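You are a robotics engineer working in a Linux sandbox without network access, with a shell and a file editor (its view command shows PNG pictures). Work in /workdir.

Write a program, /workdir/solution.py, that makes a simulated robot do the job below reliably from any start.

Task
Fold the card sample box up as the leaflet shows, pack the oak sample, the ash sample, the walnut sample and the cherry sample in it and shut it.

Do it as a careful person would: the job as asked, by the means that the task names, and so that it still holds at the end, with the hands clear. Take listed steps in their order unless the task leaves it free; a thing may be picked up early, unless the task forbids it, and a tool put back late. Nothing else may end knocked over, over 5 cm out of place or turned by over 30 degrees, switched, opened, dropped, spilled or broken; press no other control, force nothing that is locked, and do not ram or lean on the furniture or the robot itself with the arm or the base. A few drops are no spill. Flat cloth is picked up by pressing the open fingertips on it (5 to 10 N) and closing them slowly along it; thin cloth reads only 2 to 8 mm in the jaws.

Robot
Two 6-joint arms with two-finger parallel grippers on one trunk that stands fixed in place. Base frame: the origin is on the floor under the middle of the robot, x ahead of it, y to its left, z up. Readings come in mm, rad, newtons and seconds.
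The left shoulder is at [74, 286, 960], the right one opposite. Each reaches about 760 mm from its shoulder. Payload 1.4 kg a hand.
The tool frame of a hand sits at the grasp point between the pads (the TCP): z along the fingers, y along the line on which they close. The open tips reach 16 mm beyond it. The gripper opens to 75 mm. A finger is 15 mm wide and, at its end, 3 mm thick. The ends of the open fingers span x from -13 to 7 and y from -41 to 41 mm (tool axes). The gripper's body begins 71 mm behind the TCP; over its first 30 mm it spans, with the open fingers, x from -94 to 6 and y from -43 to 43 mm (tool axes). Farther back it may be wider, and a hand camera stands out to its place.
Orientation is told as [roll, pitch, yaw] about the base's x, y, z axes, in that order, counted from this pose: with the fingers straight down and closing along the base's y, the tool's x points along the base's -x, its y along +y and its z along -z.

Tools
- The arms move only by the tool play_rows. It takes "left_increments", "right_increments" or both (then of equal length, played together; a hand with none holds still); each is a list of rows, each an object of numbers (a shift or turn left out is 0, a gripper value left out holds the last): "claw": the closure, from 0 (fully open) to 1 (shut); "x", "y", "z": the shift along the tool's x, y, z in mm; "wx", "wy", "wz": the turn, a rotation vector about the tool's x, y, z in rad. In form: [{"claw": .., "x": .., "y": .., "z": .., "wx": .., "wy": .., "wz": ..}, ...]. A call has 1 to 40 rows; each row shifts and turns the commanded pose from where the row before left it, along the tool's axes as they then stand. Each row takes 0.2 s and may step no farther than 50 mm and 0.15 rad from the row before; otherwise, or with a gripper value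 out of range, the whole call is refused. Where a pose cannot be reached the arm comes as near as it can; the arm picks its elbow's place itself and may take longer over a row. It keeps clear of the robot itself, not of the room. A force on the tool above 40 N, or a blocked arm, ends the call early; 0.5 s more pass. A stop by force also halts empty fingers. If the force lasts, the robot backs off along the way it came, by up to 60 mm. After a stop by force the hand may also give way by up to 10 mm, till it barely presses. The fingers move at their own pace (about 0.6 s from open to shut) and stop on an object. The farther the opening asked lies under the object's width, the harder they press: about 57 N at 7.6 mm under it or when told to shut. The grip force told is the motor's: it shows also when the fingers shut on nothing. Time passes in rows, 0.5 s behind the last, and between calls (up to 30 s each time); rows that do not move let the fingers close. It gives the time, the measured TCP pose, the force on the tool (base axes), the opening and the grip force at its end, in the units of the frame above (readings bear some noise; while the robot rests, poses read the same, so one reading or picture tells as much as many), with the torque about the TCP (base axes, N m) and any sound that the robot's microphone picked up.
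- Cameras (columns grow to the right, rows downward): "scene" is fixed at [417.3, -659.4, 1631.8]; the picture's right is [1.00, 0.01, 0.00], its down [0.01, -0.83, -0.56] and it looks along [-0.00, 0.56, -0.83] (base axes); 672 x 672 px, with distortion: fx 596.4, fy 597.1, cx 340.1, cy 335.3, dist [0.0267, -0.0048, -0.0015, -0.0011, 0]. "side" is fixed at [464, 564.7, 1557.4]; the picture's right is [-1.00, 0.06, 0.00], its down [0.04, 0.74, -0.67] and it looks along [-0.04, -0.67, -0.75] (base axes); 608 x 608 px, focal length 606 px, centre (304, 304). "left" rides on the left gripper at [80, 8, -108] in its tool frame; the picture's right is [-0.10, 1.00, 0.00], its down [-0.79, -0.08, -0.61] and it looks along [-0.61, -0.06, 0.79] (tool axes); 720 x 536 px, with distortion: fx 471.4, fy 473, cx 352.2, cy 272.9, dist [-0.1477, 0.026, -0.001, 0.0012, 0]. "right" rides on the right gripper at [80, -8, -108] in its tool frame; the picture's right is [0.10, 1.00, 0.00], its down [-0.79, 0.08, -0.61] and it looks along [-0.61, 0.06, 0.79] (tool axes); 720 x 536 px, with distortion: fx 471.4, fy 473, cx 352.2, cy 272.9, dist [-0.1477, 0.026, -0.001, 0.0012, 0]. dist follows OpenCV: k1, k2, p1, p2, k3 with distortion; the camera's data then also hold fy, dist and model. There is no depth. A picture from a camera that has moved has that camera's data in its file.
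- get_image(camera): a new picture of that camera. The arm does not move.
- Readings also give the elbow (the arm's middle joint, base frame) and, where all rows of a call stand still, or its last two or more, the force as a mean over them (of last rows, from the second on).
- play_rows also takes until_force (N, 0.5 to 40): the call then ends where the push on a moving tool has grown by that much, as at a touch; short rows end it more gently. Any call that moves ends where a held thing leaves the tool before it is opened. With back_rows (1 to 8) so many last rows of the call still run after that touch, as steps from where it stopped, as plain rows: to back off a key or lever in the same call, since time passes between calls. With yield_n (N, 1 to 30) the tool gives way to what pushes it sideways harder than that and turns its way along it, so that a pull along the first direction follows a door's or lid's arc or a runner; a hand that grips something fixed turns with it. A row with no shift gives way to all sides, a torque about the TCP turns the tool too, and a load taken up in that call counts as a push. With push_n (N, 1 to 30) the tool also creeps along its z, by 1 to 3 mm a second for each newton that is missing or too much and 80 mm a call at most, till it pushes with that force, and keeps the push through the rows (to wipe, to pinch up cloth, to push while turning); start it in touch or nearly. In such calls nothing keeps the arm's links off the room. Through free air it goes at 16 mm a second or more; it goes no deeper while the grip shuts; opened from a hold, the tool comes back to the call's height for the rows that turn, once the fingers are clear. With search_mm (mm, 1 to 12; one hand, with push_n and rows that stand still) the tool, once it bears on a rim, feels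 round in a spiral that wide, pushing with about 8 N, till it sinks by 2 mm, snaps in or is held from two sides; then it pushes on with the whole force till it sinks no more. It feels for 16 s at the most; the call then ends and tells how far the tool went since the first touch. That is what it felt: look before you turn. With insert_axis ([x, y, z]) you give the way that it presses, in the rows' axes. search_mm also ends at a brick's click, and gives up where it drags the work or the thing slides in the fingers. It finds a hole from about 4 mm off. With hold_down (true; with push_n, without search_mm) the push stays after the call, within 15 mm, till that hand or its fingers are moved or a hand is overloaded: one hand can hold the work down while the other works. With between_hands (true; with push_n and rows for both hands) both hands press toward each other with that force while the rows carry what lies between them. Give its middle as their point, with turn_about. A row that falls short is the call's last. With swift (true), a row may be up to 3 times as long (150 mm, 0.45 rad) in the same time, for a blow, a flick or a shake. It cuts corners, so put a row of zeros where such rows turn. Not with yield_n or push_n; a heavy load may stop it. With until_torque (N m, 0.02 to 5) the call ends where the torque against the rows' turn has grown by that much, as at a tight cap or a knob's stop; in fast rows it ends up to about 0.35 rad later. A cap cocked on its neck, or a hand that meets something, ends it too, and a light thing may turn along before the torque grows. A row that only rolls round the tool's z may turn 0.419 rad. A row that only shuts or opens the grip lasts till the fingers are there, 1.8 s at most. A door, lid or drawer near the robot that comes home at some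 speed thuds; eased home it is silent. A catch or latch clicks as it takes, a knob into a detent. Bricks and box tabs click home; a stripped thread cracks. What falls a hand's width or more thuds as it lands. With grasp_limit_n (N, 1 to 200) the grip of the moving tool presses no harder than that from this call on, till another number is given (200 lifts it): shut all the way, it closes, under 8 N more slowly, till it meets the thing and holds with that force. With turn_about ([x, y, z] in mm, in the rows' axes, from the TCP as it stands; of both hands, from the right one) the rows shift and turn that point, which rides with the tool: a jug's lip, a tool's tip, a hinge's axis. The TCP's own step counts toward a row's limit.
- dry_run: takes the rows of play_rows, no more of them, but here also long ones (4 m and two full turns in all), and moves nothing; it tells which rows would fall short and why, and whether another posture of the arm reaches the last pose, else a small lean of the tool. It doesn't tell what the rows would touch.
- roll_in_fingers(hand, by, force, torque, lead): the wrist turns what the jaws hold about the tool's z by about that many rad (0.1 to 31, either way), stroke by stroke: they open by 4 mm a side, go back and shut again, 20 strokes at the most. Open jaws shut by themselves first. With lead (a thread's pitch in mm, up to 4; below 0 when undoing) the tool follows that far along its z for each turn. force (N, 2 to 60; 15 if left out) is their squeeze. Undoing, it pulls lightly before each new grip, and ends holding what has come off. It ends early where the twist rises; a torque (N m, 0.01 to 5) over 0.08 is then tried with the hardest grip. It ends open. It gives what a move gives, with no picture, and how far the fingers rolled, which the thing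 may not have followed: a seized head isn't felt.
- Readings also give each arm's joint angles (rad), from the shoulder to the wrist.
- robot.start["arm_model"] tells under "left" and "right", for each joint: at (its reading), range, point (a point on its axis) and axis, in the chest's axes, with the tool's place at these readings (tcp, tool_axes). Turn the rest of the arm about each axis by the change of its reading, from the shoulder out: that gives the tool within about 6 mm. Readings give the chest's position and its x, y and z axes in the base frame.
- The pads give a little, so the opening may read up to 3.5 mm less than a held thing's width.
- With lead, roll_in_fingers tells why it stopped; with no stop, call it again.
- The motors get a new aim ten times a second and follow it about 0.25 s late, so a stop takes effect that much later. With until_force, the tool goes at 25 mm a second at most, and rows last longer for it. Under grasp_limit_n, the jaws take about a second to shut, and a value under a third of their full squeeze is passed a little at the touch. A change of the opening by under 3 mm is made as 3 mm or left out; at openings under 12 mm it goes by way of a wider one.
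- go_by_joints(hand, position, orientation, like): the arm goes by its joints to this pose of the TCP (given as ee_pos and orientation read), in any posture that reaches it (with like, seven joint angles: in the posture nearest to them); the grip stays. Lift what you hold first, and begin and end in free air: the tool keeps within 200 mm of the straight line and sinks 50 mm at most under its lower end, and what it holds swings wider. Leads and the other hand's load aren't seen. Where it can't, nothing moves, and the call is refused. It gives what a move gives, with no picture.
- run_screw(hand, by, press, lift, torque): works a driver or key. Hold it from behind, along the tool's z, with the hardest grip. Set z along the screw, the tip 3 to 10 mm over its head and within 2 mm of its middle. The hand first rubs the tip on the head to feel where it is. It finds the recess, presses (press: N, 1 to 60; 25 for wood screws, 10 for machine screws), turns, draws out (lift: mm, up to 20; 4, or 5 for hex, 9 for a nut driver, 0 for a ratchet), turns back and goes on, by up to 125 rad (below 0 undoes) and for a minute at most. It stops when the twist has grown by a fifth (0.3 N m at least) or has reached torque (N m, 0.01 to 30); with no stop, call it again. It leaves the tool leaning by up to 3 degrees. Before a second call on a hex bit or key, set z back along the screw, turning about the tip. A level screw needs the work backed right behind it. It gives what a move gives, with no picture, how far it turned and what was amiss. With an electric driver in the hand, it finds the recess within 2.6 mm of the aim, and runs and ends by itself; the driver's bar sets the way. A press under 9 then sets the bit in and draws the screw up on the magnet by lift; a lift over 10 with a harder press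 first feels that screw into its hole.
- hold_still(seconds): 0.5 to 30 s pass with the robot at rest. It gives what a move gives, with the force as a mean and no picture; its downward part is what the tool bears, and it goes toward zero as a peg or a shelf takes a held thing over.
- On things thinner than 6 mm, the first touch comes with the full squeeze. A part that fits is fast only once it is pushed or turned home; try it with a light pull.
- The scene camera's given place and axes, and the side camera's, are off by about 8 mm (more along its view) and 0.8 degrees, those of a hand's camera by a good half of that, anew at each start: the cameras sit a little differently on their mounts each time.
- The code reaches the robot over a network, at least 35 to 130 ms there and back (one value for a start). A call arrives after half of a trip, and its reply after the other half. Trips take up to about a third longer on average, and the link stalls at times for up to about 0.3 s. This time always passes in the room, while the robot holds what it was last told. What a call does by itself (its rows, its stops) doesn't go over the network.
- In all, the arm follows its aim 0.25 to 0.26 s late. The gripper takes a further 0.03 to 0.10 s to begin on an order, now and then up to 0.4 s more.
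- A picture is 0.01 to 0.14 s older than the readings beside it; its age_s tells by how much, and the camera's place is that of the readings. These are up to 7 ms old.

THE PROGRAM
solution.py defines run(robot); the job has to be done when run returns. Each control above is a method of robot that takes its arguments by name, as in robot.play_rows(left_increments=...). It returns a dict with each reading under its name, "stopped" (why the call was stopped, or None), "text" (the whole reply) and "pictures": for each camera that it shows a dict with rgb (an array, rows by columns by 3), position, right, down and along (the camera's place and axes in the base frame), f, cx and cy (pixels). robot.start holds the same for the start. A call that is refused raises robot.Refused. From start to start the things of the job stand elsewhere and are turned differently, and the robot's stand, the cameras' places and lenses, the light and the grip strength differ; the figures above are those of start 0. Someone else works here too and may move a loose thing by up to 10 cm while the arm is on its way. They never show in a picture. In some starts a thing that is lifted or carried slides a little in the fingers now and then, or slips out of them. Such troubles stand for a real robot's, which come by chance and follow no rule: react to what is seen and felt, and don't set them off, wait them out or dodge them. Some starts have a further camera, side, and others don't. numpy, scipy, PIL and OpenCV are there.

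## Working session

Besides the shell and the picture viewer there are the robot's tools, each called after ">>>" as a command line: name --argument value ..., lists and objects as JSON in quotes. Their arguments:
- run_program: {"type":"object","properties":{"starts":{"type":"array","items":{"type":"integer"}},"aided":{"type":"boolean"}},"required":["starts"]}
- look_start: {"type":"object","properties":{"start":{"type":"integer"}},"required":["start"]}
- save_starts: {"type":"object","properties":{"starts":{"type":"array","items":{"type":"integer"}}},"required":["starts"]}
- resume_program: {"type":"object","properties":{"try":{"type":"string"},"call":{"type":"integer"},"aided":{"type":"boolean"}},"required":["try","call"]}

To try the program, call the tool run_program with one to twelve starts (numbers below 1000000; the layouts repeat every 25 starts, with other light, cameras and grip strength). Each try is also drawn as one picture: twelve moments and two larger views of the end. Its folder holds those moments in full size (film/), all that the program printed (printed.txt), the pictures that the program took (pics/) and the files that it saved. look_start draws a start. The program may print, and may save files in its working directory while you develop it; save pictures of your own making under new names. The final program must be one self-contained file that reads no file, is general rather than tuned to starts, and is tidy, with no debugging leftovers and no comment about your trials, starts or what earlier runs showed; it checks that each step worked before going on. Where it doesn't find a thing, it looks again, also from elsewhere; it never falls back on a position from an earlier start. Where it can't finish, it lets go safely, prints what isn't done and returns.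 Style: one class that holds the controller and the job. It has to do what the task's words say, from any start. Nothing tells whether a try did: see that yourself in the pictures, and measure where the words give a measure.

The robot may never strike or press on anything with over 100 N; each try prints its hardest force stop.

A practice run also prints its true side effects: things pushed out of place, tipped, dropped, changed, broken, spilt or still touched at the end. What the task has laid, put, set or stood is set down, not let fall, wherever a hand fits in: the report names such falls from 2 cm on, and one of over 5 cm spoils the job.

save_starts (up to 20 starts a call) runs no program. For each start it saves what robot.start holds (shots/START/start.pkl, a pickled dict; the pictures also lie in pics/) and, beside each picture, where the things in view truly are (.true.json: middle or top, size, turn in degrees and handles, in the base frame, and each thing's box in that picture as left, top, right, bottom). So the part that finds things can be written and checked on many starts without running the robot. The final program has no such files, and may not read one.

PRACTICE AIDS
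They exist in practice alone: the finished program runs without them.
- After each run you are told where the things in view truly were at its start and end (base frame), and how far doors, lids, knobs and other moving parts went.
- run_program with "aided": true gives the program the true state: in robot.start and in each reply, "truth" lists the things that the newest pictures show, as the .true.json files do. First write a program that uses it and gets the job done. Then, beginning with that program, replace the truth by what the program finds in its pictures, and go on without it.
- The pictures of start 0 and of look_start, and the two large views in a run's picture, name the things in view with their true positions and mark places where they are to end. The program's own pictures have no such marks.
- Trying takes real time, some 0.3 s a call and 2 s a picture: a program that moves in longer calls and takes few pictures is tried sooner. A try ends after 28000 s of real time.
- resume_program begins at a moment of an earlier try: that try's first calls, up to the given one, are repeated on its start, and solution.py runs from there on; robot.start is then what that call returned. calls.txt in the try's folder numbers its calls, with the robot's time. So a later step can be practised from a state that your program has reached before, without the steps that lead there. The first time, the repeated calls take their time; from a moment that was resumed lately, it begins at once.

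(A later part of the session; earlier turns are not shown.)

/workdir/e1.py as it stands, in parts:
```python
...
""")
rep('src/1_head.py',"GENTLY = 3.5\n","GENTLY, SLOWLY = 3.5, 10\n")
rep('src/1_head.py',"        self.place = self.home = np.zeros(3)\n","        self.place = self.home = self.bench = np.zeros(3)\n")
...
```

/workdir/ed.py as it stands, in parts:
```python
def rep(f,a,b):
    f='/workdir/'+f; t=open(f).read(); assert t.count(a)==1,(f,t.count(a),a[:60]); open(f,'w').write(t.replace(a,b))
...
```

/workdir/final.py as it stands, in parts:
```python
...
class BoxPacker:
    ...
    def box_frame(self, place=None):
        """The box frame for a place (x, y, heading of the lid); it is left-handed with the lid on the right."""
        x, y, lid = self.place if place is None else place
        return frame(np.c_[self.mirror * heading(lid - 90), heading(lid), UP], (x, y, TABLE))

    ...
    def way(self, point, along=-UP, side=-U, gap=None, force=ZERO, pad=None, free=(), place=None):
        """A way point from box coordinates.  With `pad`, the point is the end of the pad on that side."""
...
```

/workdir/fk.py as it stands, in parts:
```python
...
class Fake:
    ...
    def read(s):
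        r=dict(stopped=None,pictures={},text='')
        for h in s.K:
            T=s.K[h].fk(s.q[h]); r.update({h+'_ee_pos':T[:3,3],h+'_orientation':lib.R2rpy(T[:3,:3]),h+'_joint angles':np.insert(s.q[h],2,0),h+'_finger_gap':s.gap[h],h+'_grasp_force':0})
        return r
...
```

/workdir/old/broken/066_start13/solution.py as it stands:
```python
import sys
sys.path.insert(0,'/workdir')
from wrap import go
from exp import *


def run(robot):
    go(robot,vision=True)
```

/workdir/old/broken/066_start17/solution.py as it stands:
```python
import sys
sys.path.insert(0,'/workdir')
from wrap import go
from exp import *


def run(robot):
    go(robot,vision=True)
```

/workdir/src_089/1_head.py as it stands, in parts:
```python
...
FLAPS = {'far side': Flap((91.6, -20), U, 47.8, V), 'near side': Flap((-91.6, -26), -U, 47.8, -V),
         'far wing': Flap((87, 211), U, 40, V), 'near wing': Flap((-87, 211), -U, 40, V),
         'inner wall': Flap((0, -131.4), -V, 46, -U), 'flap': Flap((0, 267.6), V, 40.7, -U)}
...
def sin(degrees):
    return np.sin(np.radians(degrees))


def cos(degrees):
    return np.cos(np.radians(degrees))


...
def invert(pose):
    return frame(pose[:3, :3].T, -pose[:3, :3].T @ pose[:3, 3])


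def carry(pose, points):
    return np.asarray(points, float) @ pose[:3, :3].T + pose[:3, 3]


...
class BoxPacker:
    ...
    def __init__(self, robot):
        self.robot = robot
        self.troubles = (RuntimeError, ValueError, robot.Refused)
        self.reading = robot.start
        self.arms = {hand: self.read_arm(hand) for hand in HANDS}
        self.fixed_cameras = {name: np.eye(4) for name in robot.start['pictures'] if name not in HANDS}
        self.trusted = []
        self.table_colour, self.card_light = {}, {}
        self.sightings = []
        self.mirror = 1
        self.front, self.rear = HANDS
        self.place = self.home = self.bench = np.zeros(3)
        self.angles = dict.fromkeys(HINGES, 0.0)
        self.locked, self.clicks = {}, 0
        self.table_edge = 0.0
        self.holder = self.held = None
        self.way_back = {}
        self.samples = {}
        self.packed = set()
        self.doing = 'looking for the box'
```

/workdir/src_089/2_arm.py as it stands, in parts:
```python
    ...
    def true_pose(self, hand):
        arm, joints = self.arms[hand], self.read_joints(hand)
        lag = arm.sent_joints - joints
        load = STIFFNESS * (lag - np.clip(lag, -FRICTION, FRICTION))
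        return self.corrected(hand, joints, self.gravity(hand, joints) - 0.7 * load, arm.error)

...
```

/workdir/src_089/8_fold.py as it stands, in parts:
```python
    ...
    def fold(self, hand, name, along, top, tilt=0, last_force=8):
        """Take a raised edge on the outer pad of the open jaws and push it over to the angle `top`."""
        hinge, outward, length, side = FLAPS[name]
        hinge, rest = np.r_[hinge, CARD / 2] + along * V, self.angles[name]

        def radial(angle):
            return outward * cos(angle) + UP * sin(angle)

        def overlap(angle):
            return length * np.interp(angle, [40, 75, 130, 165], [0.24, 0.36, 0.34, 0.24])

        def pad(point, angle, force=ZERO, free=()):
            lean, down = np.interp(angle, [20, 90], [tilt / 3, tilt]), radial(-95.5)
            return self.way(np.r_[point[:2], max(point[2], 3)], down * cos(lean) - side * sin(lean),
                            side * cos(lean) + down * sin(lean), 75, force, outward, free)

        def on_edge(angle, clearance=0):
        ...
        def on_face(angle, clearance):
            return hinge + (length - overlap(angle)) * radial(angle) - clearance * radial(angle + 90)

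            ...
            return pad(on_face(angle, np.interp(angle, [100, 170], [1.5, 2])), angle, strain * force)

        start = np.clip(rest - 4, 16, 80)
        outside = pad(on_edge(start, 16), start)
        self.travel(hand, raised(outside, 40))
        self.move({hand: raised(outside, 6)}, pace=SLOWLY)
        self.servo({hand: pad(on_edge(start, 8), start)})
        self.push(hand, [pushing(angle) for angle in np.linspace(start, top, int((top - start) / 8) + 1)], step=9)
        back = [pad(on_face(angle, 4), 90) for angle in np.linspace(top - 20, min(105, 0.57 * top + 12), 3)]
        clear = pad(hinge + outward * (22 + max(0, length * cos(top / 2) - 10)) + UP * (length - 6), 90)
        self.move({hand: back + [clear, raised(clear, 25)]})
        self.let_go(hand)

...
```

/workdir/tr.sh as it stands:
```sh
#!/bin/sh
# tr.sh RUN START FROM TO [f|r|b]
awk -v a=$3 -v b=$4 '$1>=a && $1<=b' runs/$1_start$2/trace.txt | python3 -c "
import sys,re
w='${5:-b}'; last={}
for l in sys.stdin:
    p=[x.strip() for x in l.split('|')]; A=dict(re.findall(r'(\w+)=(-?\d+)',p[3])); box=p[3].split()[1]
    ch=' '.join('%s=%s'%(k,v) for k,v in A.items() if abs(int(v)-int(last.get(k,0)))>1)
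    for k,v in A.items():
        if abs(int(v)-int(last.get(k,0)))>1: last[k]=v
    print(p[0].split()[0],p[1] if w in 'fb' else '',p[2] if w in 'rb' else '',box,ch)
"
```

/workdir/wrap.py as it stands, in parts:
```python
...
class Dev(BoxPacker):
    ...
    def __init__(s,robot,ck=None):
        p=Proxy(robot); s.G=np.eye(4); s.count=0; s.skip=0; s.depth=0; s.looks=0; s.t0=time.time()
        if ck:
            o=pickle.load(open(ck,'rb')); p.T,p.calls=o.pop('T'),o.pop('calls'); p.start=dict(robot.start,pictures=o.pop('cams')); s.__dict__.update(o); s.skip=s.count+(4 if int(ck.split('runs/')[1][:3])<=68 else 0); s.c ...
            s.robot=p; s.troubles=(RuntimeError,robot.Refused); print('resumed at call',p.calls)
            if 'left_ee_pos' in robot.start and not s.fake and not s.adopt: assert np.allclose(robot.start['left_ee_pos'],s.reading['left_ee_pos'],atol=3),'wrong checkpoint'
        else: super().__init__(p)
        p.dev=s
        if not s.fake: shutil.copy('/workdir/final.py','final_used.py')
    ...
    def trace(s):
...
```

```bash
cd /workdir && cat > r5.py <<'EOF'
# per pass of a pad fold: table contact height, stall, max angle
import sys,re,glob,numpy as np
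act=sys.argv[1]; runs=sys.argv[2:]
V=lambda s:np.array(eval(s))
for run in runs:
  for d in sorted(glob.glob('runs/%s_start*'%run)):
    try: L=open(d+'/trace.txt').read().split('\n')
    except: continue
    cur=[]; out=[]
    def flush():
        if len(cur)<8: return
        sg=np.sign(cur[0][1][0]); key={'fold_wing':('Fw','Nw'),'fold_side':('fs','ns')}[act][int(sg<0)]
        A=[int(c[4].get(key,0)) for c in cur]
        i0=int(np.argmin([c[1][2]+0.001*k for k,c in enumerate(cur[:len(cur)//2])]))
        low=[c for c in cur[:len(cur)//2] if c[1][2]<=cur[i0][1][2]]
        z0=low[-1][1][2]+low[-1][2][2]
        st=[c for c,a in zip(cur,A) if 80<=a<=94]
        lag=max([c[2][0]*sg for c in cur[len(cur)//2:]]); 
        zs=[int(c[1][2]+c[2][2]) for c in st]
        out.append('%s@%d %d z0=%d(%d) Fz%d stall%d z%s lag%d max%d'%(key,cur[0][0],A[0],z0,low[-1][1][2],low[-1][3][2],len(st),zs[:1]+zs[-1:],lag,max(A)))
    for l in L:
        p=[x.strip() for x in l.split('|')]
        if len(p)<4: continue
        n,a=p[0].split()[0],(p[0].split()+[''])[1]
        m=re.match(r'p(\S+) e(\S+) F(\S+)',p[2 if act=='fold_wing' else 1]); P,E,F=map(V,m.groups())
        if a==act and P[2]<45 and abs(P[0])>30: cur.append((int(n),P,E,F,dict(re.findall(r'(\w+)=(-?\d+)',p[3]))))
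        else: flush(); cur=[]
    print(d[5:],' | '.join(out))
EOF
python3 r5.py fold_wing 081 082 092 068 067
```

```text
081_start501 Fw@909 17 z0=7(3) Fz2 stall3 z[29, 28] lag5 max172 | Nw@950 16 z0=5(3) Fz6 stall1 z[29, 29] lag3 max169
081_start503 Fw@879 16 z0=7(3) Fz-3 stall4 z[29, 29] lag7 max165 | Nw@920 15 z0=5(3) Fz0 stall8 z[26, 9] lag8 max161 | Nw@962 63 z0=23(23) Fz1 stall2 z[25, 25] lag5 max171
081_start504 Fw@867 16 z0=8(3) Fz2 stall4 z[29, 29] lag7 max165 | Fw@906 86 z0=26(26) Fz2 stall7 z[32, 27] lag3 max172 | Nw@939 16 z0=5(3) Fz5 stall4 z[27, 25] lag7 max171
081_start505 Fw@965 17 z0=8(3) Fz0 stall6 z[29, 28] lag9 max172 | Nw@1007 16 z0=5(3) Fz-2 stall1 z[30, 30] lag8 max168
081_start507 Fw@817 16 z0=7(3) Fz-2 stall4 z[30, 29] lag6 max172 | Nw@859 16 z0=5(3) Fz-2 stall4 z[28, 23] lag8 max171
081_start510 Fw@878 16 z0=8(3) Fz0 stall6 z[29, 28] lag9 max172 | Nw@919 17 z0=4(3) Fz3 stall4 z[26, 25] lag8 max170
081_start515 Fw@951 16 z0=8(3) Fz0 stall3 z[31, 29] lag5 max172 | Nw@994 15 z0=4(3) Fz4 stall6 z[27, 9] lag7 max169 | Nw@1036 68 z0=24(24) Fz3 stall2 z[29, 28] lag6 max170
081_start518 Fw@898 16 z0=9(3) Fz0 stall4 z[29, 29] lag6 max172 | Nw@939 16 z0=4(3) Fz2 stall4 z[26, 23] lag9 max140 | Nw@981 63 z0=22(22) Fz0 stall2 z[28, 26] lag6 max172
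082_start505 Fw@914 17 z0=9(3) Fz3 stall4 z[28, 28] lag5 max172 | Nw@957 17 z0=5(3) Fz3 stall3 z[27, 26] lag5 max170
082_start508 Fw@920 16 z0=7(3) Fz1 stall4 z[28, 28] lag7 max172 | Nw@961 16 z0=4(3) Fz5 stall5 z[25, 24] lag11 max154 | Nw@1003 64 z0=22(23) Fz7 stall1 z[27, 27] lag5 max172
082_start516 Fw@942 16 z0=7(3) Fz2 stall4 z[29, 29] lag6 max172 | Nw@984 16 z0=4(3) Fz5 stall3 z[28, 26] lag4 max170
082_start522 Fw@915 16 z0=7(3) Fz1 stall3 z[29, 29] lag4 max172 | Nw@958 16 z0=4(3) Fz2 stall0 z[] lag11 max167
082_start528 Fw@858 17 z0=9(3) Fz1 stall3 z[28, 28] lag6 max171 | Nw@899 16 z0=5(3) Fz2 stall7 z[27, 9] lag8 max169 | Nw@941 66 z0=25(24) Fz3 stall2 z[28, 23] lag5 max169
082_start535 Fw@885 15 z0=8(3) Fz0 stall5 z[30, 29] lag7 max172 | Nw@926 17 z0=5(3) Fz2 stall4 z[26, 23] lag9 max143 | Nw@968 66 z0=24(24) Fz-1 stall1 z[27, 27] lag7 max172
092_start623 Fw@986 16 z0=7(3) Fz-4 stall4 z[30, 29] lag7 max172 | Nw@1030 17 z0=9(3) Fz-18 stall13 z[27, 9] lag30 max89 | Nw@1075 51 z0=19(19) Fz-2 stall14 z[25, 10] lag31 max89 | Nw@1112 52 z0=20(20) Fz0 stall14 z[27, 10] lag30 max89 | Nw@1150 52 z0=20(20) Fz0 stall14 z[26, 10] lag31 max89 | Nw@1190 52 z0=20(20) Fz0 stall14 z[27, 10] lag31 max90 | Nw@1251 52 z0=19(20) Fz1 stall13 z[26, 10] lag28 max89
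068_start18 Fw@760 16 z0=8(3) Fz2 stall4 z[30, 29] lag5 max172 | Nw@802 16 z0=5(3) Fz2 stall3 z[28, 25] lag5 max170
068_start20 Fw@713 16 z0=8(3) Fz0 stall4 z[30, 28] lag5 max166 | Nw@754 16 z0=5(3) Fz2 stall5 z[30, 23] lag9 max168
068_start21 Fw@761 16 z0=7(3) Fz0 stall4 z[29, 29] lag6 max169 | Nw@801 17 z0=6(3) Fz0 stall4 z[27, 24] lag8 max168
068_start22 
068_start24 Fw@785 16 z0=9(3) Fz0 stall3 z[31, 29] lag5 max172 | Nw@825 16 z0=5(3) Fz0 stall4 z[28, 23] lag7 max168
068_start28 Fw@695 17 z0=8(3) Fz0 stall4 z[28, 29] lag6 max172 | Nw@736 18 z0=5(3) Fz1 stall2 z[27, 27] lag9 max168
068_start33 Fw@785 16 z0=8(3) Fz0 stall4 z[30, 29] lag6 max166 | Fw@846 88 z0=27(26) Fz-3 stall7 z[31, 27] lag5 max172 | Nw@878 16 z0=4(3) Fz1 stall4 z[28, 24] lag7 max169
068_start41 Fw@789 15 z0=9(3) Fz1 stall3 z[29, 29] lag5 max172 | Nw@830 16 z0=5(3) Fz3 stall4 z[28, 25] lag7 max168
067_start0 Fw@814 16 z0=9(3) Fz0 stall4 z[30, 29] lag6 max172 | Nw@857 16 z0=5(3) Fz2 stall2 z[28, 28] lag7 max166 | Nw@896 86 z0=27(26) Fz5 stall7 z[30, 26] lag4 max171
067_start10 Fw@759 16 z0=8(3) Fz1 stall5 z[28, 28] lag8 max172 | Nw@821 16 z0=5(3) Fz-1 stall3 z[29, 26] lag6 max167
067_start13 Fw@795 17 z0=8(3) Fz2 stall3 z[30, 29] lag5 max172 | Nw@838 17 z0=5(3) Fz2 stall3 z[28, 26] lag4 max168
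067_start15 Fw@813 23 z0=9(3) Fz0 stall3 z[26, 26] lag5 max165 | Fw@854 85 z0=27(26) Fz-2 stall7 z[35, 27] lag2 max167 | Nw@885 15 z0=4(3) Fz2 stall2 z[28, 27] lag12 max166
067_start17 Fw@726 16 z0=8(3) Fz-1 stall4 z[30, 30] lag6 max167 | Fw@764 88 z0=27(25) Fz-1 stall6 z[33, 28] lag4 max172 | Nw@795 17 z0=5(3) Fz-1 stall4 z[27, 24] lag8 max170
067_start27 Fw@798 15 z0=8(3) Fz0 stall5 z[30, 28] lag7 max172 | Nw@860 17 z0=6(3) Fz0 stall3 z[26, 25] lag5 max169
067_start30 Fw@783 16 z0=7(3) Fz3 stall6 z[28, 27] lag11 max172 | Nw@823 17 z0=6(3) Fz1 stall6 z[27, 11] lag7 max171 | Nw@865 69 z0=23(24) Fz6 stall2 z[29, 28] lag6 max172
067_start31 Fw@757 16 z0=8(3) Fz1 stall3 z[29, 28] lag4 max172 | Nw@800 17 z0=4(3) Fz4 stall3 z[26, 23] lag6 max167
```

```bash
cd /workdir && ./tr.sh 081 503 934 952 r; echo; ./tr.sh 082 508 975 993 r; echo;  ./tr.sh 082 528 913 931 r; echo; ./tr.sh 082 516 998 1016 r
```

```text
934  p[-88,235,27] e[-1,6,-2] F[5,0,-4] w[5,2,0] g75/0 [-1,0,0] iw=90 bw=6 flap=29 fs=89 fbe=85 Fw=91 ns=89 nbe=90 Nw=87
935  p[-84,235,27] e[-4,6,-2] F[5,1,1] w[5,2,-1] g75/0 [-1,0,0] 
936  p[-80,235,27] e[-7,6,-3] F[6,1,1] w[5,1,-1] g75/0 [-1,0,0] 
937  p[-77,235,26] e[-8,6,-2] F[6,0,0] w[5,1,-2] g75/0 [-1,0,0] Nw=96
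938  p[-73,235,24] e[-6,6,-2] F[6,-1,-3] w[5,0,-2] g75/0 [-1,0,0] Nw=113
939  p[-70,235,22] e[-5,6,-2] F[6,-2,-3] w[5,0,-3] g75/1 [-1,0,0] Nw=127
940  p[-66,235,20] e[-5,6,-3] F[6,-2,-3] w[5,-1,-3] g75/0 [-1,0,0] Nw=138
941  p[-63,235,17] e[-6,5,-2] F[6,-2,-2] w[5,-1,-3] g75/0 [-1,0,0] Nw=147
942  p[-60,235,14] e[5,-2,1] F[5,-2,-2] w[5,-2,-3] g75/0 [-1,0,0] Nw=161
943  p[-58,235,10] e[26,-10,5] F[2,-1,-3] w[4,-1,-3] g75/0 [-1,0,0] Nw=82
944  p[-58,235,10] e[13,-4,1] F[0,0,-2] w[2,0,-2] g75/0 [-1,0,0] 
945  p[-58,235,10] e[5,0,-1] F[0,0,-1] w[1,0,-1] g75/0 [-1,0,0] 
946  p[-58,235,10] e[0,1,-1] F[0,0,0] w[0,0,0] g75/0 [-1,0,0] 
947  p[-109,235,60] e[0,-1,1] F[0,1,1] w[0,0,0] g75/0 [-1,0,0] Nw=63
948  p[-23,290,180] e[-2,-2,-3] F[0,1,1] w[0,0,0] g75/0 [-1,0,0] 
949  p[-23,290,180] e[-2,-2,-3] F[0,1,1] w[0,0,0] g75/0 [-1,0,0] 
950  p[-23,290,180] e[-1,-2,-3] F[0,1,1] w[0,0,0] g75/0 [-1,-1,0] wt=90
951  p[-23,290,180] e[-1,-2,-3] F[0,1,1] w[0,0,0] g75/0 [-1,0,-1] fw=89 ffe=90 nfe=90
952  p[-23,290,180] e[-1,-2,-3] F[0,1,1] w[0,0,0] g75/0 [-1,0,-1] 

975  p[-92,235,27] e[0,4,-2] F[5,2,2] w[5,2,-1] g75/0 [0,0,0] iw=92 bw=7 flap=29 fs=89 fbe=83 Fw=98 ns=89 nbe=79 Nw=84
976  p[-88,235,27] e[-2,4,-2] F[5,1,-1] w[5,2,-1] g75/0 [0,0,0] Nw=86
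977  p[-84,235,27] e[-6,5,-3] F[5,3,4] w[5,1,-2] g75/0 [0,0,0] 
978  p[-80,235,27] e[-9,5,-4] F[6,2,1] w[5,1,-2] g75/0 [0,0,0] Nw=88
979  p[-77,235,26] e[-11,5,-2] F[6,2,3] w[5,1,-1] g75/0 [0,0,0] Nw=94
980  p[-73,235,24] e[-8,5,-3] F[7,1,1] w[6,1,-1] g75/0 [0,0,0] Nw=113
981  p[-70,235,22] e[-7,5,-3] F[6,1,2] w[6,1,-1] g75/1 [0,0,0] Nw=127
982  p[-66,235,20] e[-7,5,-3] F[6,1,2] w[6,1,-1] g75/0 [0,0,0] Nw=138
983  p[-63,235,17] e[2,2,0] F[6,0,0] w[6,1,-1] g75/0 [0,0,0] Nw=154
984  p[-60,235,14] e[40,-7,9] F[1,0,0] w[5,0,-1] g75/0 [0,0,0] Nw=78
985  p[-58,235,10] e[15,0,2] F[-1,0,0] w[1,1,0] g75/0 [0,0,0] 
986  p[-58,235,10] e[0,3,-1] F[-1,-1,-3] w[0,0,0] g75/0 [0,0,0] 
987  p[-58,235,10] e[-1,1,0] F[0,-1,-2] w[0,0,0] g75/0 [0,0,0] 
988  p[-109,235,60] e[0,3,1] F[0,1,4] w[0,0,0] g75/0 [0,0,0] Nw=64
989  p[-17,286,180] e[-2,3,-2] F[0,0,4] w[0,0,0] g75/0 [0,0,0] 
990  p[-17,286,180] e[-2,3,-2] F[0,0,4] w[0,0,0] g75/0 [0,0,0] 
991  p[-17,286,180] e[-2,3,-2] F[0,0,4] w[0,0,0] g75/0 [0,0,0] wt=87 lid=2
992  p[-17,286,180] e[-2,3,-2] F[0,0,3] w[0,0,0] g75/0 [1,0,0] fw=89 ffe=90 nfe=90
993  p[-17,286,180] e[-2,3,-2] F[0,0,3] w[0,0,0] g75/0 [1,0,0] 

913  p[-88,235,27] e[0,6,-2] F[5,1,-5] w[5,2,-3] g75/1 [-1,2,-1] iw=91 bw=6 flap=30 fs=89 fbe=87 Fw=96 ns=89 nbe=83 Nw=89
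914  p[-84,235,27] e[-4,6,-3] F[5,2,-2] w[5,2,-4] g75/1 [-2,2,-1] 
915  p[-80,235,27] e[-8,6,-4] F[6,2,-1] w[5,1,-3] g75/1 [-2,2,-1] 
916  p[-77,235,26] e[-6,6,-3] F[6,0,-3] w[5,1,-3] g75/2 [-2,2,-1] Nw=105
917  p[-73,235,24] e[-6,6,-2] F[6,0,-4] w[5,1,-3] g75/1 [-2,2,-1] Nw=116
918  p[-70,235,22] e[-6,6,-3] F[6,-1,-5] w[5,0,-3] g75/1 [-2,2,-1] Nw=128
919  p[-66,235,20] e[-6,7,-3] F[6,-1,-3] w[5,0,-4] g75/1 [-2,2,-1] Nw=139
920  p[-63,235,17] e[-7,7,-3] F[6,-1,-2] w[5,-1,-4] g75/1 [-2,2,-1] Nw=149
921  p[-60,235,14] e[-8,6,-2] F[6,-2,-3] w[5,-1,-3] g75/1 [-2,2,-1] Nw=157
922  p[-58,235,10] e[9,-3,1] F[4,-1,-1] w[5,-2,-3] g75/1 [-2,2,-1] Nw=169
923  p[-58,235,10] e[27,-10,5] F[1,0,-1] w[4,-1,-3] g75/0 [-2,2,-1] Nw=85
924  p[-58,235,10] e[15,-4,2] F[0,0,-2] w[2,0,-1] g75/0 [-2,2,-1] 
925  p[-58,235,10] e[5,0,-1] F[-1,0,-1] w[1,0,-1] g75/0 [-2,2,-1] 
926  p[-109,235,60] e[-2,0,0] F[0,2,5] w[0,0,0] g75/0 [-1,2,-1] Nw=65
927  p[-4,288,180] e[-3,2,-1] F[0,0,2] w[0,0,0] g75/0 [-1,2,-1] 
928  p[-4,288,180] e[-3,2,-1] F[0,0,2] w[0,0,0] g75/0 [-1,2,-1] 
929  p[-4,288,180] e[-3,2,-1] F[0,0,2] w[0,0,0] g75/0 [-3,2,-1] wt=88
930  p[-4,288,180] e[-2,1,-1] F[0,0,2] w[0,0,0] g75/0 [-3,2,0] fw=89 ffe=90 nfe=90
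931  p[-4,288,180] e[-2,1,-1] F[0,0,2] w[0,0,0] g75/0 [-3,2,0] 

998  p[-88,235,27] e[0,-1,1] F[5,2,2] w[5,1,-2] g75/0 [0,1,0] iw=89 bw=6 flap=30 fs=89 fbe=84 Fw=99 ns=89 nbe=82 Nw=87
999  p[-84,235,27] e[-4,0,-1] F[5,4,5] w[5,0,-3] g75/0 [0,1,0] 
1000  p[-80,235,27] e[-4,1,-1] F[5,3,3] w[5,1,-3] g75/0 [0,1,0] Nw=98
1001  p[-77,235,26] e[-2,0,-1] F[5,3,2] w[5,1,-3] g75/1 [0,1,0] Nw=111
1002  p[-73,235,24] e[-1,1,-1] F[5,3,2] w[5,1,-3] g75/0 [0,1,0] Nw=121
1003  p[-70,235,22] e[-1,0,-2] F[4,3,3] w[5,1,-3] g75/0 [0,1,0] Nw=133
1004  p[-66,235,20] e[-2,1,-1] F[4,4,3] w[4,2,-2] g75/0 [0,1,0] Nw=139
1005  p[-63,235,17] e[-2,1,-1] F[4,3,1] w[4,2,-3] g75/0 [0,1,0] Nw=148
1006  p[-60,235,14] e[-3,1,-1] F[4,3,1] w[4,2,-3] g75/0 [0,1,0] Nw=156
1007  p[-58,235,10] e[-3,2,-1] F[3,2,0] w[3,2,-3] g75/0 [0,1,0] Nw=166
1008  p[-58,235,10] e[-2,2,-1] F[3,2,0] w[3,1,-3] g75/0 [0,1,0] 
1009  p[-58,235,10] e[2,3,-1] F[3,2,0] w[3,1,-3] g75/0 [0,1,0] Nw=170
1010  p[-58,235,10] e[3,3,-1] F[2,2,2] w[3,1,-3] g75/1 [0,1,0] 
1011  p[-109,235,60] e[-2,2,1] F[0,1,3] w[0,0,0] g75/0 [0,1,0] Nw=95
1012  p[-2,288,180] e[-2,3,-2] F[0,0,5] w[0,0,0] g75/0 [0,1,0] 
1013  p[-2,288,180] e[-2,3,-2] F[0,0,5] w[0,0,0] g75/0 [0,1,0] 
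1014  p[-2,288,180] e[-2,3,-2] F[0,0,4] w[0,0,0] g75/0 [0,1,0] wt=90
1015  p[-2,288,180] e[-1,3,-2] F[0,0,4] w[0,0,0] g75/0 [0,1,0] fw=89 ffe=90 nfe=90
1016  p[-2,288,180] e[-1,3,-2] F[0,0,4] w[0,0,0] g75/0 [0,1,0] 
```

```bash
cd /workdir && cat ed.py && python3 r5.py fold_side 081 082 092 | cut -c1-260 && grep -n "def lid_lag" -B2 -A4 src/8_fold.py
```

```text
def rep(f,a,b):
    f='/workdir/'+f; t=open(f).read(); assert t.count(a)==1,(f,t.count(a),a[:60]); open(f,'w').write(t.replace(a,b))
def func(f,name,new):
    import re
    f='/workdir/'+f; t=open(f).read(); m=re.search(r'^    (@staticmethod\n    )?def %s\(.*?(?=^    def |^    @|^    # ----|\Z|^\S)'%name,t,re.S|re.M); assert m,name
    open(f,'w').write(t[:m.start()]+(new.strip('\n')+'\n\n' if new.strip() else '')+t[m.end():])
081_start501 fs@300 16 z0=10(3) Fz0 stall2 z[34, 34] lag8 max143 | ns@343 14 z0=4(3) Fz1 stall3 z[33, 31] lag7 max147
081_start503 fs@279 19 z0=9(3) Fz0 stall3 z[30, 31] lag8 max143 | ns@320 13 z0=6(3) Fz2 stall3 z[35, 33] lag8 max153
081_start504 fs@278 17 z0=8(3) Fz0 stall3 z[32, 32] lag9 max142 | ns@321 10 z0=4(3) Fz4 stall0 z[] lag12 max143
081_start505 fs@325 19 z0=8(3) Fz0 stall4 z[33, 33] lag9 max143 | ns@368 16 z0=4(3) Fz4 stall4 z[33, 32] lag8 max150
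081_start507 fs@225 17 z0=8(3) Fz0 stall3 z[34, 33] lag7 max143 | ns@266 16 z0=5(3) Fz3 stall4 z[33, 31] lag7 max148
081_start510 fs@293 18 z0=9(3) Fz0 stall3 z[32, 33] lag8 max143 | ns@334 16 z0=5(3) Fz1 stall5 z[32, 31] lag9 max148
081_start515 fs@352 16 z0=8(3) Fz1 stall3 z[34, 33] lag9 max143 | ns@396 16 z0=5(3) Fz2 stall4 z[32, 32] lag8 max148
081_start518 fs@293 9 z0=9(3) Fz-1 stall3 z[31, 31] lag9 max142 | ns@334 11 z0=5(3) Fz1 stall0 z[] lag17 max139
082_start505 fs@299 16 z0=9(3) Fz-2 stall3 z[34, 33] lag9 max142 | ns@340 16 z0=5(3) Fz-6 stall3 z[33, 31] lag9 max148
082_start508 fs@332 16 z0=9(3) Fz-1 stall3 z[33, 33] lag8 max143 | ns@373 15 z0=4(3) Fz4 stall4 z[34, 32] lag10 max147
082_start516 fs@347 17 z0=9(3) Fz-1 stall3 z[32, 31] lag6 max143 | ns@388 15 z0=4(3) Fz4 stall5 z[32, 28] lag10 max145
082_start522 fs@289 19 z0=8(3) Fz0 stall4 z[31, 31] lag8 max142 | ns@330 13 z0=4(3) Fz2 stall4 z[31, 31] lag6 max150
082_start528 fs@274 16 z0=8(3) Fz0 stall2 z[33, 33] lag6 max143 | ns@315 14 z0=4(3) Fz1 stall0 z[] lag14 max149
082_start535 fs@289 20 z0=9(3) Fz0 stall2 z[33, 32] lag8 max143 | ns@330 17 z0=5(3) Fz1 stall4 z[32, 31] lag8 max148
092_start623 fs@349 16 z0=8(3) Fz-2 stall3 z[32, 32] lag9 max143 | ns@393 16 z0=5(3) Fz-5 stall5 z[34, 28] lag8 max144
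403-                                    force * (V - UP * np.interp(angle, [50, 90], [0.35, 0])))
404-
405:        def lid_lag():
406-            way = self.arms[rear].way
407-            return (carry(self.true_pose(rear), way.at) - carry(way.pose, way.at))[2]
408-
409-        self.travel(front, stop(-101, 90))
```

```bash
cd /workdir && cat src/2_arm.py
```

```text
    # ------------------------------------------------------------------ the arms

    def read_arm(self, hand):
        start = self.robot.start
        model = start['arm_model'][hand]
        chest = frame_of(start['chest axes'], start['chest position'])
        return SimpleNamespace(
            zero=np.array(model['at'])[JOINTS], limits=np.array(model['range'])[JOINTS].T,
            points=carry(chest, model['point'])[JOINTS], axes=unit(model['axis'])[JOINTS] @ chest[:3, :3].T,
            tool=chest @ frame_of(model['tool_axes'], model['tcp']), error=ERROR_MEAN.copy())

    def chain(self, hand, joints):
        """The tool's pose, and a point and the direction of each joint's axis."""
        arm, pose, points, axes = self.arms[hand], np.eye(4), [], []
        for point, axis, angle in zip(arm.points, arm.axes, joints - arm.zero):
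            points.append(carry(pose, point))
            axes.append(pose[:3, :3] @ axis)
            pose = pose @ hinge_turn(point, axis, angle)
        return pose @ arm.tool, np.array(points), np.array(axes)

    def jacobian(self, hand, joints, at=ZERO):
        pose, points, axes = self.chain(hand, joints)
        return pose, np.r_[np.cross(axes, carry(pose, at) - points).T, axes.T]

    def gravity(self, hand, joints):
        """The torque of the arm's own weight about each joint."""
        pose, points, axes = self.chain(hand, joints)
        centres = np.r_[(points[1:4] + points[2:5]) / 2, [points[4], carry(pose, [-40, 0, -100])]]
        weights = -9.81e-3 * np.outer([1.2, 0.9, 0.45, 0.4, 0.7], UP)
        moments = np.cross(centres - points[:, None], weights) @ axes[..., None]
        return np.triu(moments[..., 0], -1).sum(1)

    def read_pose(self, hand):
        turn = Rotation.from_euler('xyz', self.reading[hand + '_orientation']).as_matrix()
        return frame(turn @ FINGERS_DOWN, self.reading[hand + '_ee_pos'])

    def read_joints(self, hand):
        """The joint readings, sharpened by the finer reading of the tool's place."""
        joints = np.array(self.reading[hand + '_joint angles'])[JOINTS]
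        pose, jacobian = self.jacobian(hand, joints)
        shift, miss = jacobian[:3], self.reading[hand + '_ee_pos'] - pose[:3, 3]
        return joints + shift.T @ np.linalg.solve(shift @ shift.T + 1e4 * np.eye(3), miss)

    def read_gap(self, hand):
        return self.reading[hand + '_finger_gap']

    def corrected(self, hand, joints, torque, error):
        """Where the tool truly is at these joint readings, under these torques."""
        return stand_error(error) @ self.chain(hand, joints + error[:6] + error[6:12] * torque)[0]

    def true_pose(self, hand):
        arm, joints = self.arms[hand], self.read_joints(hand)
        lag = arm.sent_joints - joints
        load = STIFFNESS * (lag - np.clip(lag, -FRICTION, FRICTION))
        return self.corrected(hand, joints, self.gravity(hand, joints) - 0.7 * load, arm.error)

    def solve(self, hand, way, seed=NEUTRAL, slack=35):
        """Joint readings and torques for a way point.  At a joint's limit the tool leans instead."""
        arm = self.arms[hand]
        goal = invert(stand_error(arm.error)) @ way.pose
        low = arm.limits[0] + [0.1, 0.1, 0.45, 0.1, 0.15, 0.1] + arm.error[:6]
        high = arm.limits[1] - [0.1, 0.1, 0.1, 0.08, 0.15, 0.1] + arm.error[:6]
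        joints, weights = np.clip(seed + arm.error[:6], low, high), np.array([1, 1, 1, 25, 25, 25])
        for stride in 0.25 * 0.94 ** np.arange(100):
            pose, jacobian = self.jacobian(hand, joints, way.at)
            miss = np.r_[carry(goal, way.at) - carry(pose, way.at), turn_of(goal[:3, :3] @ pose[:3, :3].T)]
            step = lsq_linear(np.r_[jacobian * weights[:, None], 2 * np.eye(6)], np.r_[miss * weights, np.zeros(6)],
                              (low - joints, high - joints), method='bvls').x
            joints = joints + step / max(1, abs(step).max() / stride)
            if abs(step).max() < 1e-4:
                break
        if size(miss[:3]) > 2 or np.degrees(size(miss[3:])) > slack:
            raise RuntimeError(f'a pose is out of reach of the {hand} hand')
        torque = jacobian[:3].T @ way.force / 1000
        return joints - arm.error[:6] - arm.error[6:12] * (self.gravity(hand, joints) - 0.7 * torque), torque

    def reaches(self, hand, way, slack=3):
        """Whether the hand can take this pose, with its camera and wrist clear of trunk and table."""
        for point, radius in ((CAMERA, 20), (WRIST, 62)):
            x, _, z = carry(way.pose, point)
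            if size(np.maximum(np.subtract((x, z), TRUNK_PLATE), 0)) < radius + 42 or z < TABLE + radius + 4:
                return False
        try:
            self.solve(hand, way, slack=slack)
        except RuntimeError:
            return False
        return True

    def resync(self, hand):
        """Forget all plans and forces, and go on from where the hand is."""
        arm = self.arms[hand]
        arm.sent_joints = arm.wanted = self.read_joints(hand)
        self.anchor(hand)
        arm.way, arm.extra, arm.rubbing = Way(self.true_pose(hand)), np.zeros(3), np.zeros(6)

    def anchor(self, hand):
        """Command the hand to where it is, so that the relative rows start from a known pose; tell the old aim."""
        arm, pose, joints = self.arms[hand], self.read_pose(hand), self.read_joints(hand)
        with suppress(self.robot.Refused):
            self.reading = self.robot.go_by_joints(
                hand=hand, position=list(pose[:3, 3]), orientation=list(self.reading[hand + '_orientation']),
                like=list(self.reading[hand + '_joint angles']))
        old_aim, arm.sent_pose, arm.sent_joints = arm.sent_joints, pose, joints
        return old_aim, None

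    def aim(self, ways):
        """Joint commands that lead the soft joints by their friction and by the wanted force."""
        aims = {}
        for hand, way in ways.items():
            arm = self.arms[hand]
            joints, torque = self.solve(hand, way._replace(force=way.force + arm.extra), arm.wanted)
            arm.rubbing = np.clip(arm.rubbing + (joints - arm.wanted) / 0.003, -1, 1)
            arm.wanted, arm.way = joints, way
            lead = torque / STIFFNESS
            lead /= max(1, abs(lead).max() / 0.29)
            command = joints + lead + FRICTION * arm.rubbing
            aims[hand] = np.clip(command, arm.limits[0] + 0.01, arm.limits[1] - 0.01), way.gap
        return aims

    def rows_to(self, aims, pace):
        """The rows that take each hand's command to its aim, by no more than `pace` each."""
        steps = [difference(self.arms[hand].sent_pose, self.chain(hand, joints)[0])
                 for hand, (joints, _) in aims.items()]
        count = max(int(max(size(step[:3]) / pace, size(step[3:]) / 0.135)) + 1 for step in steps)
        rows = {hand: [] for hand in aims}
        for hand, (goal, gap) in aims.items():
            arm = self.arms[hand]
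            for joints in np.linspace(arm.sent_joints, goal, count + 1)[1:]:
                pose = self.chain(hand, joints)[0]
                row = dict(zip(('x', 'y', 'z', 'wx', 'wy', 'wz'), difference(arm.sent_pose, pose).round(6).tolist()))
                if gap is not None:
                    row['claw'] = float(np.clip(1 - gap / 75, 0, 1))
                rows[hand].append(row)
                arm.sent_pose, arm.sent_joints = pose, joints
        return rows

    def send(self, plan, pace=45, **options):
        """Play a list of aims.  Card that slides out of the jaws is no reason to stop; all else is."""
        parts = [self.rows_to(aims, pace) for aims in plan]
        origins = [index for index, part in enumerate(parts) for _ in next(iter(part.values()))]
        for first in range(0, len(origins), 40):
            rows = {hand + '_increments': [row for part in parts for row in part[hand]][first:first + 40]
                    for hand in plan[0]}
            self.reading = self.robot.play_rows(**rows, **options)
            self.clicks += str(self.reading.get('heard')).count('click')
            stopped = self.reading['stopped'] or next((key for key in self.reading if 'out of reach' in key), '')
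            if 'left the tool' in stopped:
                lost = {hand: self.anchor(hand) for hand in HANDS}
                for hand in HANDS:
                    if hand == self.holder or hand not in plan[0]:
                        self.send([{hand: lost[hand]}])
                row = int(re.search(r'row (\d+)', stopped).group(1))
                self.send(plan[origins[first + row - 1]:], pace, **options)
                return
            if stopped:
                raise RuntimeError(stopped)

    def path(self, ways, step, turn, force_step):
        """Straight, even steps of all the hands through their lists of way points."""
        ways = {hand: way if isinstance(way, list) else [way] for hand, way in ways.items()}
        starts = {hand: self.arms[hand].way for hand in ways}
        for index in range(max(map(len, ways.values()))):
            goals = {hand: way[min(index, len(way) - 1)] for hand, way in ways.items()}
            count = 1
            for hand, goal in goals.items():
                change = difference(starts[hand].pose, goal.pose)
                count = max(count, size(change[:3]) / step, size(change[3:]) / turn,
                            size(goal.force - starts[hand].force) / force_step)
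            for part in np.linspace(0, 1, int(np.ceil(count - 1e-6)) + 1)[1:]:
                yield {hand: blend(starts[hand], goal, part) for hand, goal in goals.items()}
            starts = goals

    def move(self, ways, step=25, turn=0.1, **options):
        """Go through the way points without looking at the readings on the way."""
        for hand in ways:
            arm = self.arms[hand]
            arm.way, arm.extra = arm.way._replace(force=arm.way.force + arm.extra), np.zeros(3)
        self.send([self.aim(ways) for ways in self.path(ways, step, turn, 4)], **options)

    def travel(self, hand, way):
        """Go to a hover pose by the joints, so that the wrist takes the short way, and over the box, not through it."""
        arm, corners = self.arms[hand], self.corners()

        def lifted(way, level=TABLE):
            below = corners[size(corners[:, :2] - tip_of(way)[:2]) < 120, 2].max(initial=TABLE + SAMPLE[2])
            return at_least(way, max(level, below + 35))

        first, last = lifted(arm.way), lifted(way)
        start, goal = self.solve(hand, first, arm.wanted)[0], self.solve(hand, last)[0]
        count = int((abs(goal - start) / [1, 1, 1, 2, 2, 2]).max() / 0.06) + 2
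        levels = np.linspace(tip_of(first)[2], tip_of(last)[2], count)
        route = [lifted(Way(self.corrected(hand, joints, self.gravity(hand, joints), arm.error), way.gap), level)
                 for joints, level in zip(np.linspace(start, goal, count), levels)]
        self.move({hand: [first] + route[1:-1] + [last, way]}, step=45, turn=0.2)

    def correct(self, hand, limit):
        """Add to the hand's force what it takes to bring its working point home; tell the miss."""
        arm = self.arms[hand]
        miss = carry(arm.way.pose, arm.way.at) - carry(self.true_pose(hand), arm.way.at)
        lever = self.jacobian(hand, self.read_joints(hand), arm.way.at)[1][:3] / 1000
        held = np.eye(3) - sum(np.outer(direction, direction) for direction in arm.way.free)
        lacking = np.linalg.solve(lever / STIFFNESS @ lever.T, held @ miss / 1000)
        arm.rubbing = np.clip(arm.rubbing + lever.T @ lacking / STIFFNESS / 0.007, -1, 1)
        force = held @ (arm.extra + 0.6 * lacking)
        arm.extra = force / max(1, size(force) / limit)
        return size(held @ miss)

    def servo(self, ways, step=6, settle=3, limit=10, blind=None):
        """Go through the way points in short calls, correcting all hands but `blind` after each."""
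        def advance(goals):
            self.send([self.aim(goals)], 10)
            return max(self.correct(hand, limit) for hand in goals if hand != blind)

        for goals in self.path(ways, step, 0.06, 6):
            miss = advance(goals)
        for _ in range(settle):
            if miss > 1.5:
                miss = advance(goals)

    def back_off(self):
        """After a stop: put a carried sample back, ease the jaws, draw the fingers out and lift both hands."""
        for hand in HANDS:
            self.resync(hand)
        for hand in sorted(HANDS, key=lambda hand: hand == self.holder):
            way_back = self.way_back.pop(hand, None)
            if way_back and self.read_gap(hand) > 30:
                self.travel(hand, raised(way_back, 30))
                self.servo({hand: way_back})
            way, gap = self.arms[hand].way, self.read_gap(hand)
            if tip_of(way)[2] < TABLE + 170:
                eased = way._replace(gap=min(75, gap + 14) if gap > 2 else 0)
                drawn = eased._replace(pose=way.pose @ frame(origin=-50 * UP))
                self.move({hand: [eased] * 3 + [drawn, raised(drawn, 50)]}, grasp_limit_n=200)
        self.holder = None
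```

```bash
cd /workdir && python3 - <<'EOF'
from ed import *
rep('src/2_arm.py','''    def correct(self, hand, limit):
        """Add to the hand's force what it takes to bring its working point home; tell the miss."""
        arm = self.arms[hand]
        miss = carry(arm.way.pose, arm.way.at) - carry(self.true_pose(hand), arm.way.at)
''','''    def working_point(self, hand):
        """Where the point that the hand works with truly is."""
        return carry(self.true_pose(hand), self.arms[hand].way.at)

    def correct(self, hand, limit):
        """Add to the hand's force what it takes to bring its working point home; tell the miss."""
        arm = self.arms[hand]
        miss = carry(arm.way.pose, arm.way.at) - self.working_point(hand)
''')
rep('src/8_fold.py','''            return (carry(self.true_pose(rear), way.at) - carry(way.pose, way.at))[2]
''','''            return (self.working_point(rear) - carry(way.pose, way.at))[2]
''')
rep('src/8_fold.py','''        """Take a raised edge on the outer pad of the open jaws and push it over to the angle `top`."""
''','''        """Take a raised edge on the outer pad of the open jaws and push it over to the angle `top`.

        A tip that stalls above the crease has borne too low on the card; the next pass goes higher.
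        """
''')
rep('src/8_fold.py','''            return self.way(np.r_[point[:2], max(point[2], 3)], down * cos(lean) - side * sin(lean),
                            side * cos(lean) + down * sin(lean), 75, force, outward, free)
''','''            return self.way(np.r_[point[:2], max(point[2], 3) + self.lifts[name]], down * cos(lean) - side * sin(lean),
                            side * cos(lean) + down * sin(lean), 75, force, outward, free)
''')
rep('src/8_fold.py','''        back = [pad(on_face(angle, 4), 90) for angle''','''        if (carry(invert(self.box_frame()), self.working_point(hand)) - hinge) @ outward > -6:
            self.lifts[name] += 7
        back = [pad(on_face(angle, 4), 90) for angle''')
rep('src/1_head.py','''        self.locked, self.clicks = {}, 0
''','''        self.lifts = dict.fromkeys(FLAPS, 0)
        self.locked, self.clicks = {}, 0
''')
rep('wrap.py',"s.__dict__.update(o);","s.lifts=dict.fromkeys(FLAPS,0); s.__dict__.update(o);")
EOF
sh mk.sh "cks={623:(92,1025)},vision=True"
```

```text
ok
```

>>> resume_program --try "092_start623" --call 1025 --aided true

```text
start 623: the program ran to its end; ended at 2812 s after 704 calls; force stops 0; side effects: none; picture: runs/093_start623/film.png
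truly, at the start (base frame, mm): card sample box middle [461.0, -178.0, 741.0], turned -40.0 degrees; oak sample middle [621.0, -424.0, 748.0], turned 17.0 degrees; card sample box inside top [462.0, -177.0, 743.0], turned -40.0 degrees; ash sample middle [421.0, -472.0, 748.0], turned -24.0 degrees; walnut sample middle [353.0, 194.0, 748.0], turned -75.0 degrees; cherry sample middle [493.0, 341.0, 748.0], turned 152.0 degrees; card sample box left back ear middle [437.0, -27.0, 741.0], turned to 0.0 degrees (shut 90.0, open 0.0); card sample box left lid wing middle [508.0, 42.0, 741.0], turned to 0.0 degrees (shut 90.0, open 0.0); card sample box left side middle [372.0, -103.0, 741.0], turned to 0.0 degrees (shut 90.0, open 0.0); card sample box left front ear middle [306.0, -182.0, 741.0], turned to -0.0 degrees (shut 90.0, open 0.0); card sample box back wall middle [526.0, -101.0, 741.0], turned to -0.0 degrees (shut 90.0, open 0.0); card sample box lid middle [587.0, -28.0, 741.0], turned to 0.0 degrees (shut 90.0, open 0.0); card sample box inner wall middle [361.0, -297.0, 741.0], turned to 0.0 degrees (shut 90.0, open 0.0); card sample box lid flap middle [646.0, 42.0, 741.0], turned to 0.0 degrees (shut 90.0, open 0.0); card sample box wall top middle [378.0, -276.0, 741.0], turned to -0.0 degrees (shut 90.0, open 0.0); card sample box right front ear middle [483.0, -331.0, 741.0], turned to -0.0 degrees (shut 90.0, open 0.0)
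truly, at the end (base frame, mm): card sample box middle [393.0, -92.0, 741.0], turned -3.0 degrees; card sample box wall top middle [390.0, -165.0, 790.0], turned to 86.7 degrees (shut 90.0, open 0.0); card sample box front wall middle [390.0, -168.0, 766.0], turned to 89.4 degrees (shut 90.0, open 0.0); card sample box inner wall middle [390.0, -161.0, 766.0], turned to 92.4 degrees (shut 90.0, open 0.0); card sample box back wall middle [397.0, -14.0, 766.0], turned to 87.5 degrees (shut 90.0, open 0.0); card sample box lid middle [393.0, -84.0, 787.0], turned to 94.8 degrees (shut 90.0, open 0.0); card sample box left side middle [302.0, -87.0, 766.0], turned to 89.7 degrees (shut 90.0, open 0.0); card sample box left lid wing middle [307.0, -83.0, 768.0], turned to 91.3 degrees (shut 90.0, open 0.0); card sample box right lid wing middle [479.0, -91.0, 768.0], turned to 94.4 degrees (shut 90.0, open 0.0); card sample box right side middle [485.0, -96.0, 766.0], turned to 89.7 degrees (shut 90.0, open 0.0)
truly, parts that move: card sample box left back ear turns from 90 (shut) to 0 (open) degrees: 0 at the start, -20.7 to 152.3 on the way, 89.4 at the end; card sample box left lid wing turns from 90 (shut) to 0 (open) degrees: 0 at the start, 0 to 163.7 on the way, 91.3 at the end; card sample box left side turns from 90 (shut) to 0 (open) degrees: 0 at the start, 0 to 144 on the way, 89.7 at the end; card sample box left front ear turns from 90 (shut) to 0 (open) degrees: -0 at the start, -20.7 to 162.7 on the way, 89.6 at the end; card sample box back wall turns from 90 (shut) to 0 (open) degrees: -0 at the start, -0 to 90.6 on the way, 87.5 at the end; card sample box lid turns from 90 (shut) to 0 (open) degrees: 0 at the start, -0.7 to 95.1 on the way, 94.8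 at the end; card sample box inner wall turns from 90 (shut) to 0 (open) degrees: 0 at the start, 0 to 127.4 on the way, 92.4 at the end; card sample box lid flap turns from 90 (shut) to 0 (open) degrees: 0 at the start, 0 to 118.8 on the way, 84.9 at the end
shutting the box
```

```bash
cd /workdir && cp final_089.py solution.py; cat runs/093_start623/log.txt | cut -c1-200; python3 r5.py fold_wing 093
```

```text
resumed at call 1025
1069 fold_wing> [11,13,-3] Nw=51 | 
1106 fold_wing> [11,14,-3]  | 
1143 fold_wing> [11,13,-2] Nw=89 | 
1176 fold_wing> [11,14,-2] Nw=95 | 
1209 fold_flap> [11,13,-2] flap=49 | 
1244 break_back> [13,15,-4] bw=14 | 
1270 slide> [-1,4,-2] bw=2 | 
1305 break_back> [4,7,-4] bw=13 | 
1346 raise_back> [4,7,-4] bw=38 nbe=84 | lid+6
  S 1349 oak 0.95 err [11,-5,-1] moved [10,-6] True
  S 1351 oak 0.92 err [14,-1,-1] moved [3,4] True
1378 transfer> [4,7,-4]  | lid+5
  L 1380 *empty0.00 empty0.00 | other u empty0.00 empty0.00
samples err ['[-1,0,0]']
  S 1389 oak 0.94 err [1,2,1] moved [2,2] True
  S 1391 oak 0.93 err [1,2,1] moved [0,0] True
1415 transfer> [4,7,-4]  | lid+5
  L 1417 *full0.90 empty0.00 | other u empty0.00 empty0.00
  S 1421 ash 0.93 err [1,-1,0] moved [0,-3] True
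  S 1423 ash 0.89 err [1,0,1] moved [0,1] True
1446 transfer> [4,7,-4]  | 
  L 1448 *full1.05 empty0.00 | other u full0.89 empty0.00
  S 1451 cherry 0.95 err [2,13,1] moved [1,4] True
  S 1453 cherry 0.90 err [1,10,0] moved [-1,-3] True
1480 transfer> [4,7,-4]  | 
  L 1482 full0.88 *full0.87 | other u full1.15 empty0.00
  S 1485 walnut 0.91 err [8,15,0] moved [9,5] True
  S 1487 walnut 0.84 err [7,14,0] moved [-1,-1] True
1513 transfer> [4,8,-5]  | 
  L 1515 full1.04 *full1.02 | other u full0.83 full0.62
1603 shut> [3,19,-5] bw=52 lid=53 flap=23 | bw+14 lid-18 flap+12
Stopped while shutting the box: the lid does not come down
   back_off at call 1626 shut
1638 shut> [4,20,-5] Fw=97 | bw+16 lid-19 flap+10 Nw+5
Stopped while shutting the box: the lid does not come down
   back_off at call 1658 shut
1670 shut> [4,21,-6]  | SHARE 0.84 bw+17 lid-19 flap+8 nbe+6
1727 shut> [3,21,-6] bw=88 lid=95 flap=85 nbe=89 | lid-18 flap-53 Fw+32
Not finished: gave up while shutting the box (4 tries did not do it); this and the later steps are not done.
   back_off at call 1727 shut
calls 1729 real 1055 s cpu 97 s
093_start623 Nw@1030 17 z0=12(3) Fz-20 stall12 z[24, 9] lag29 max89 | Nw@1075 51 z0=26(27) Fz0 stall14 z[31, 11] lag32 max90 | Nw@1112 52 z0=34(33) Fz0 stall4 z[39, 39] lag7 max160 | Nw@1150 89 z0=38(39) Fz-3 stall6 z[43, 41] lag3 max164
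```

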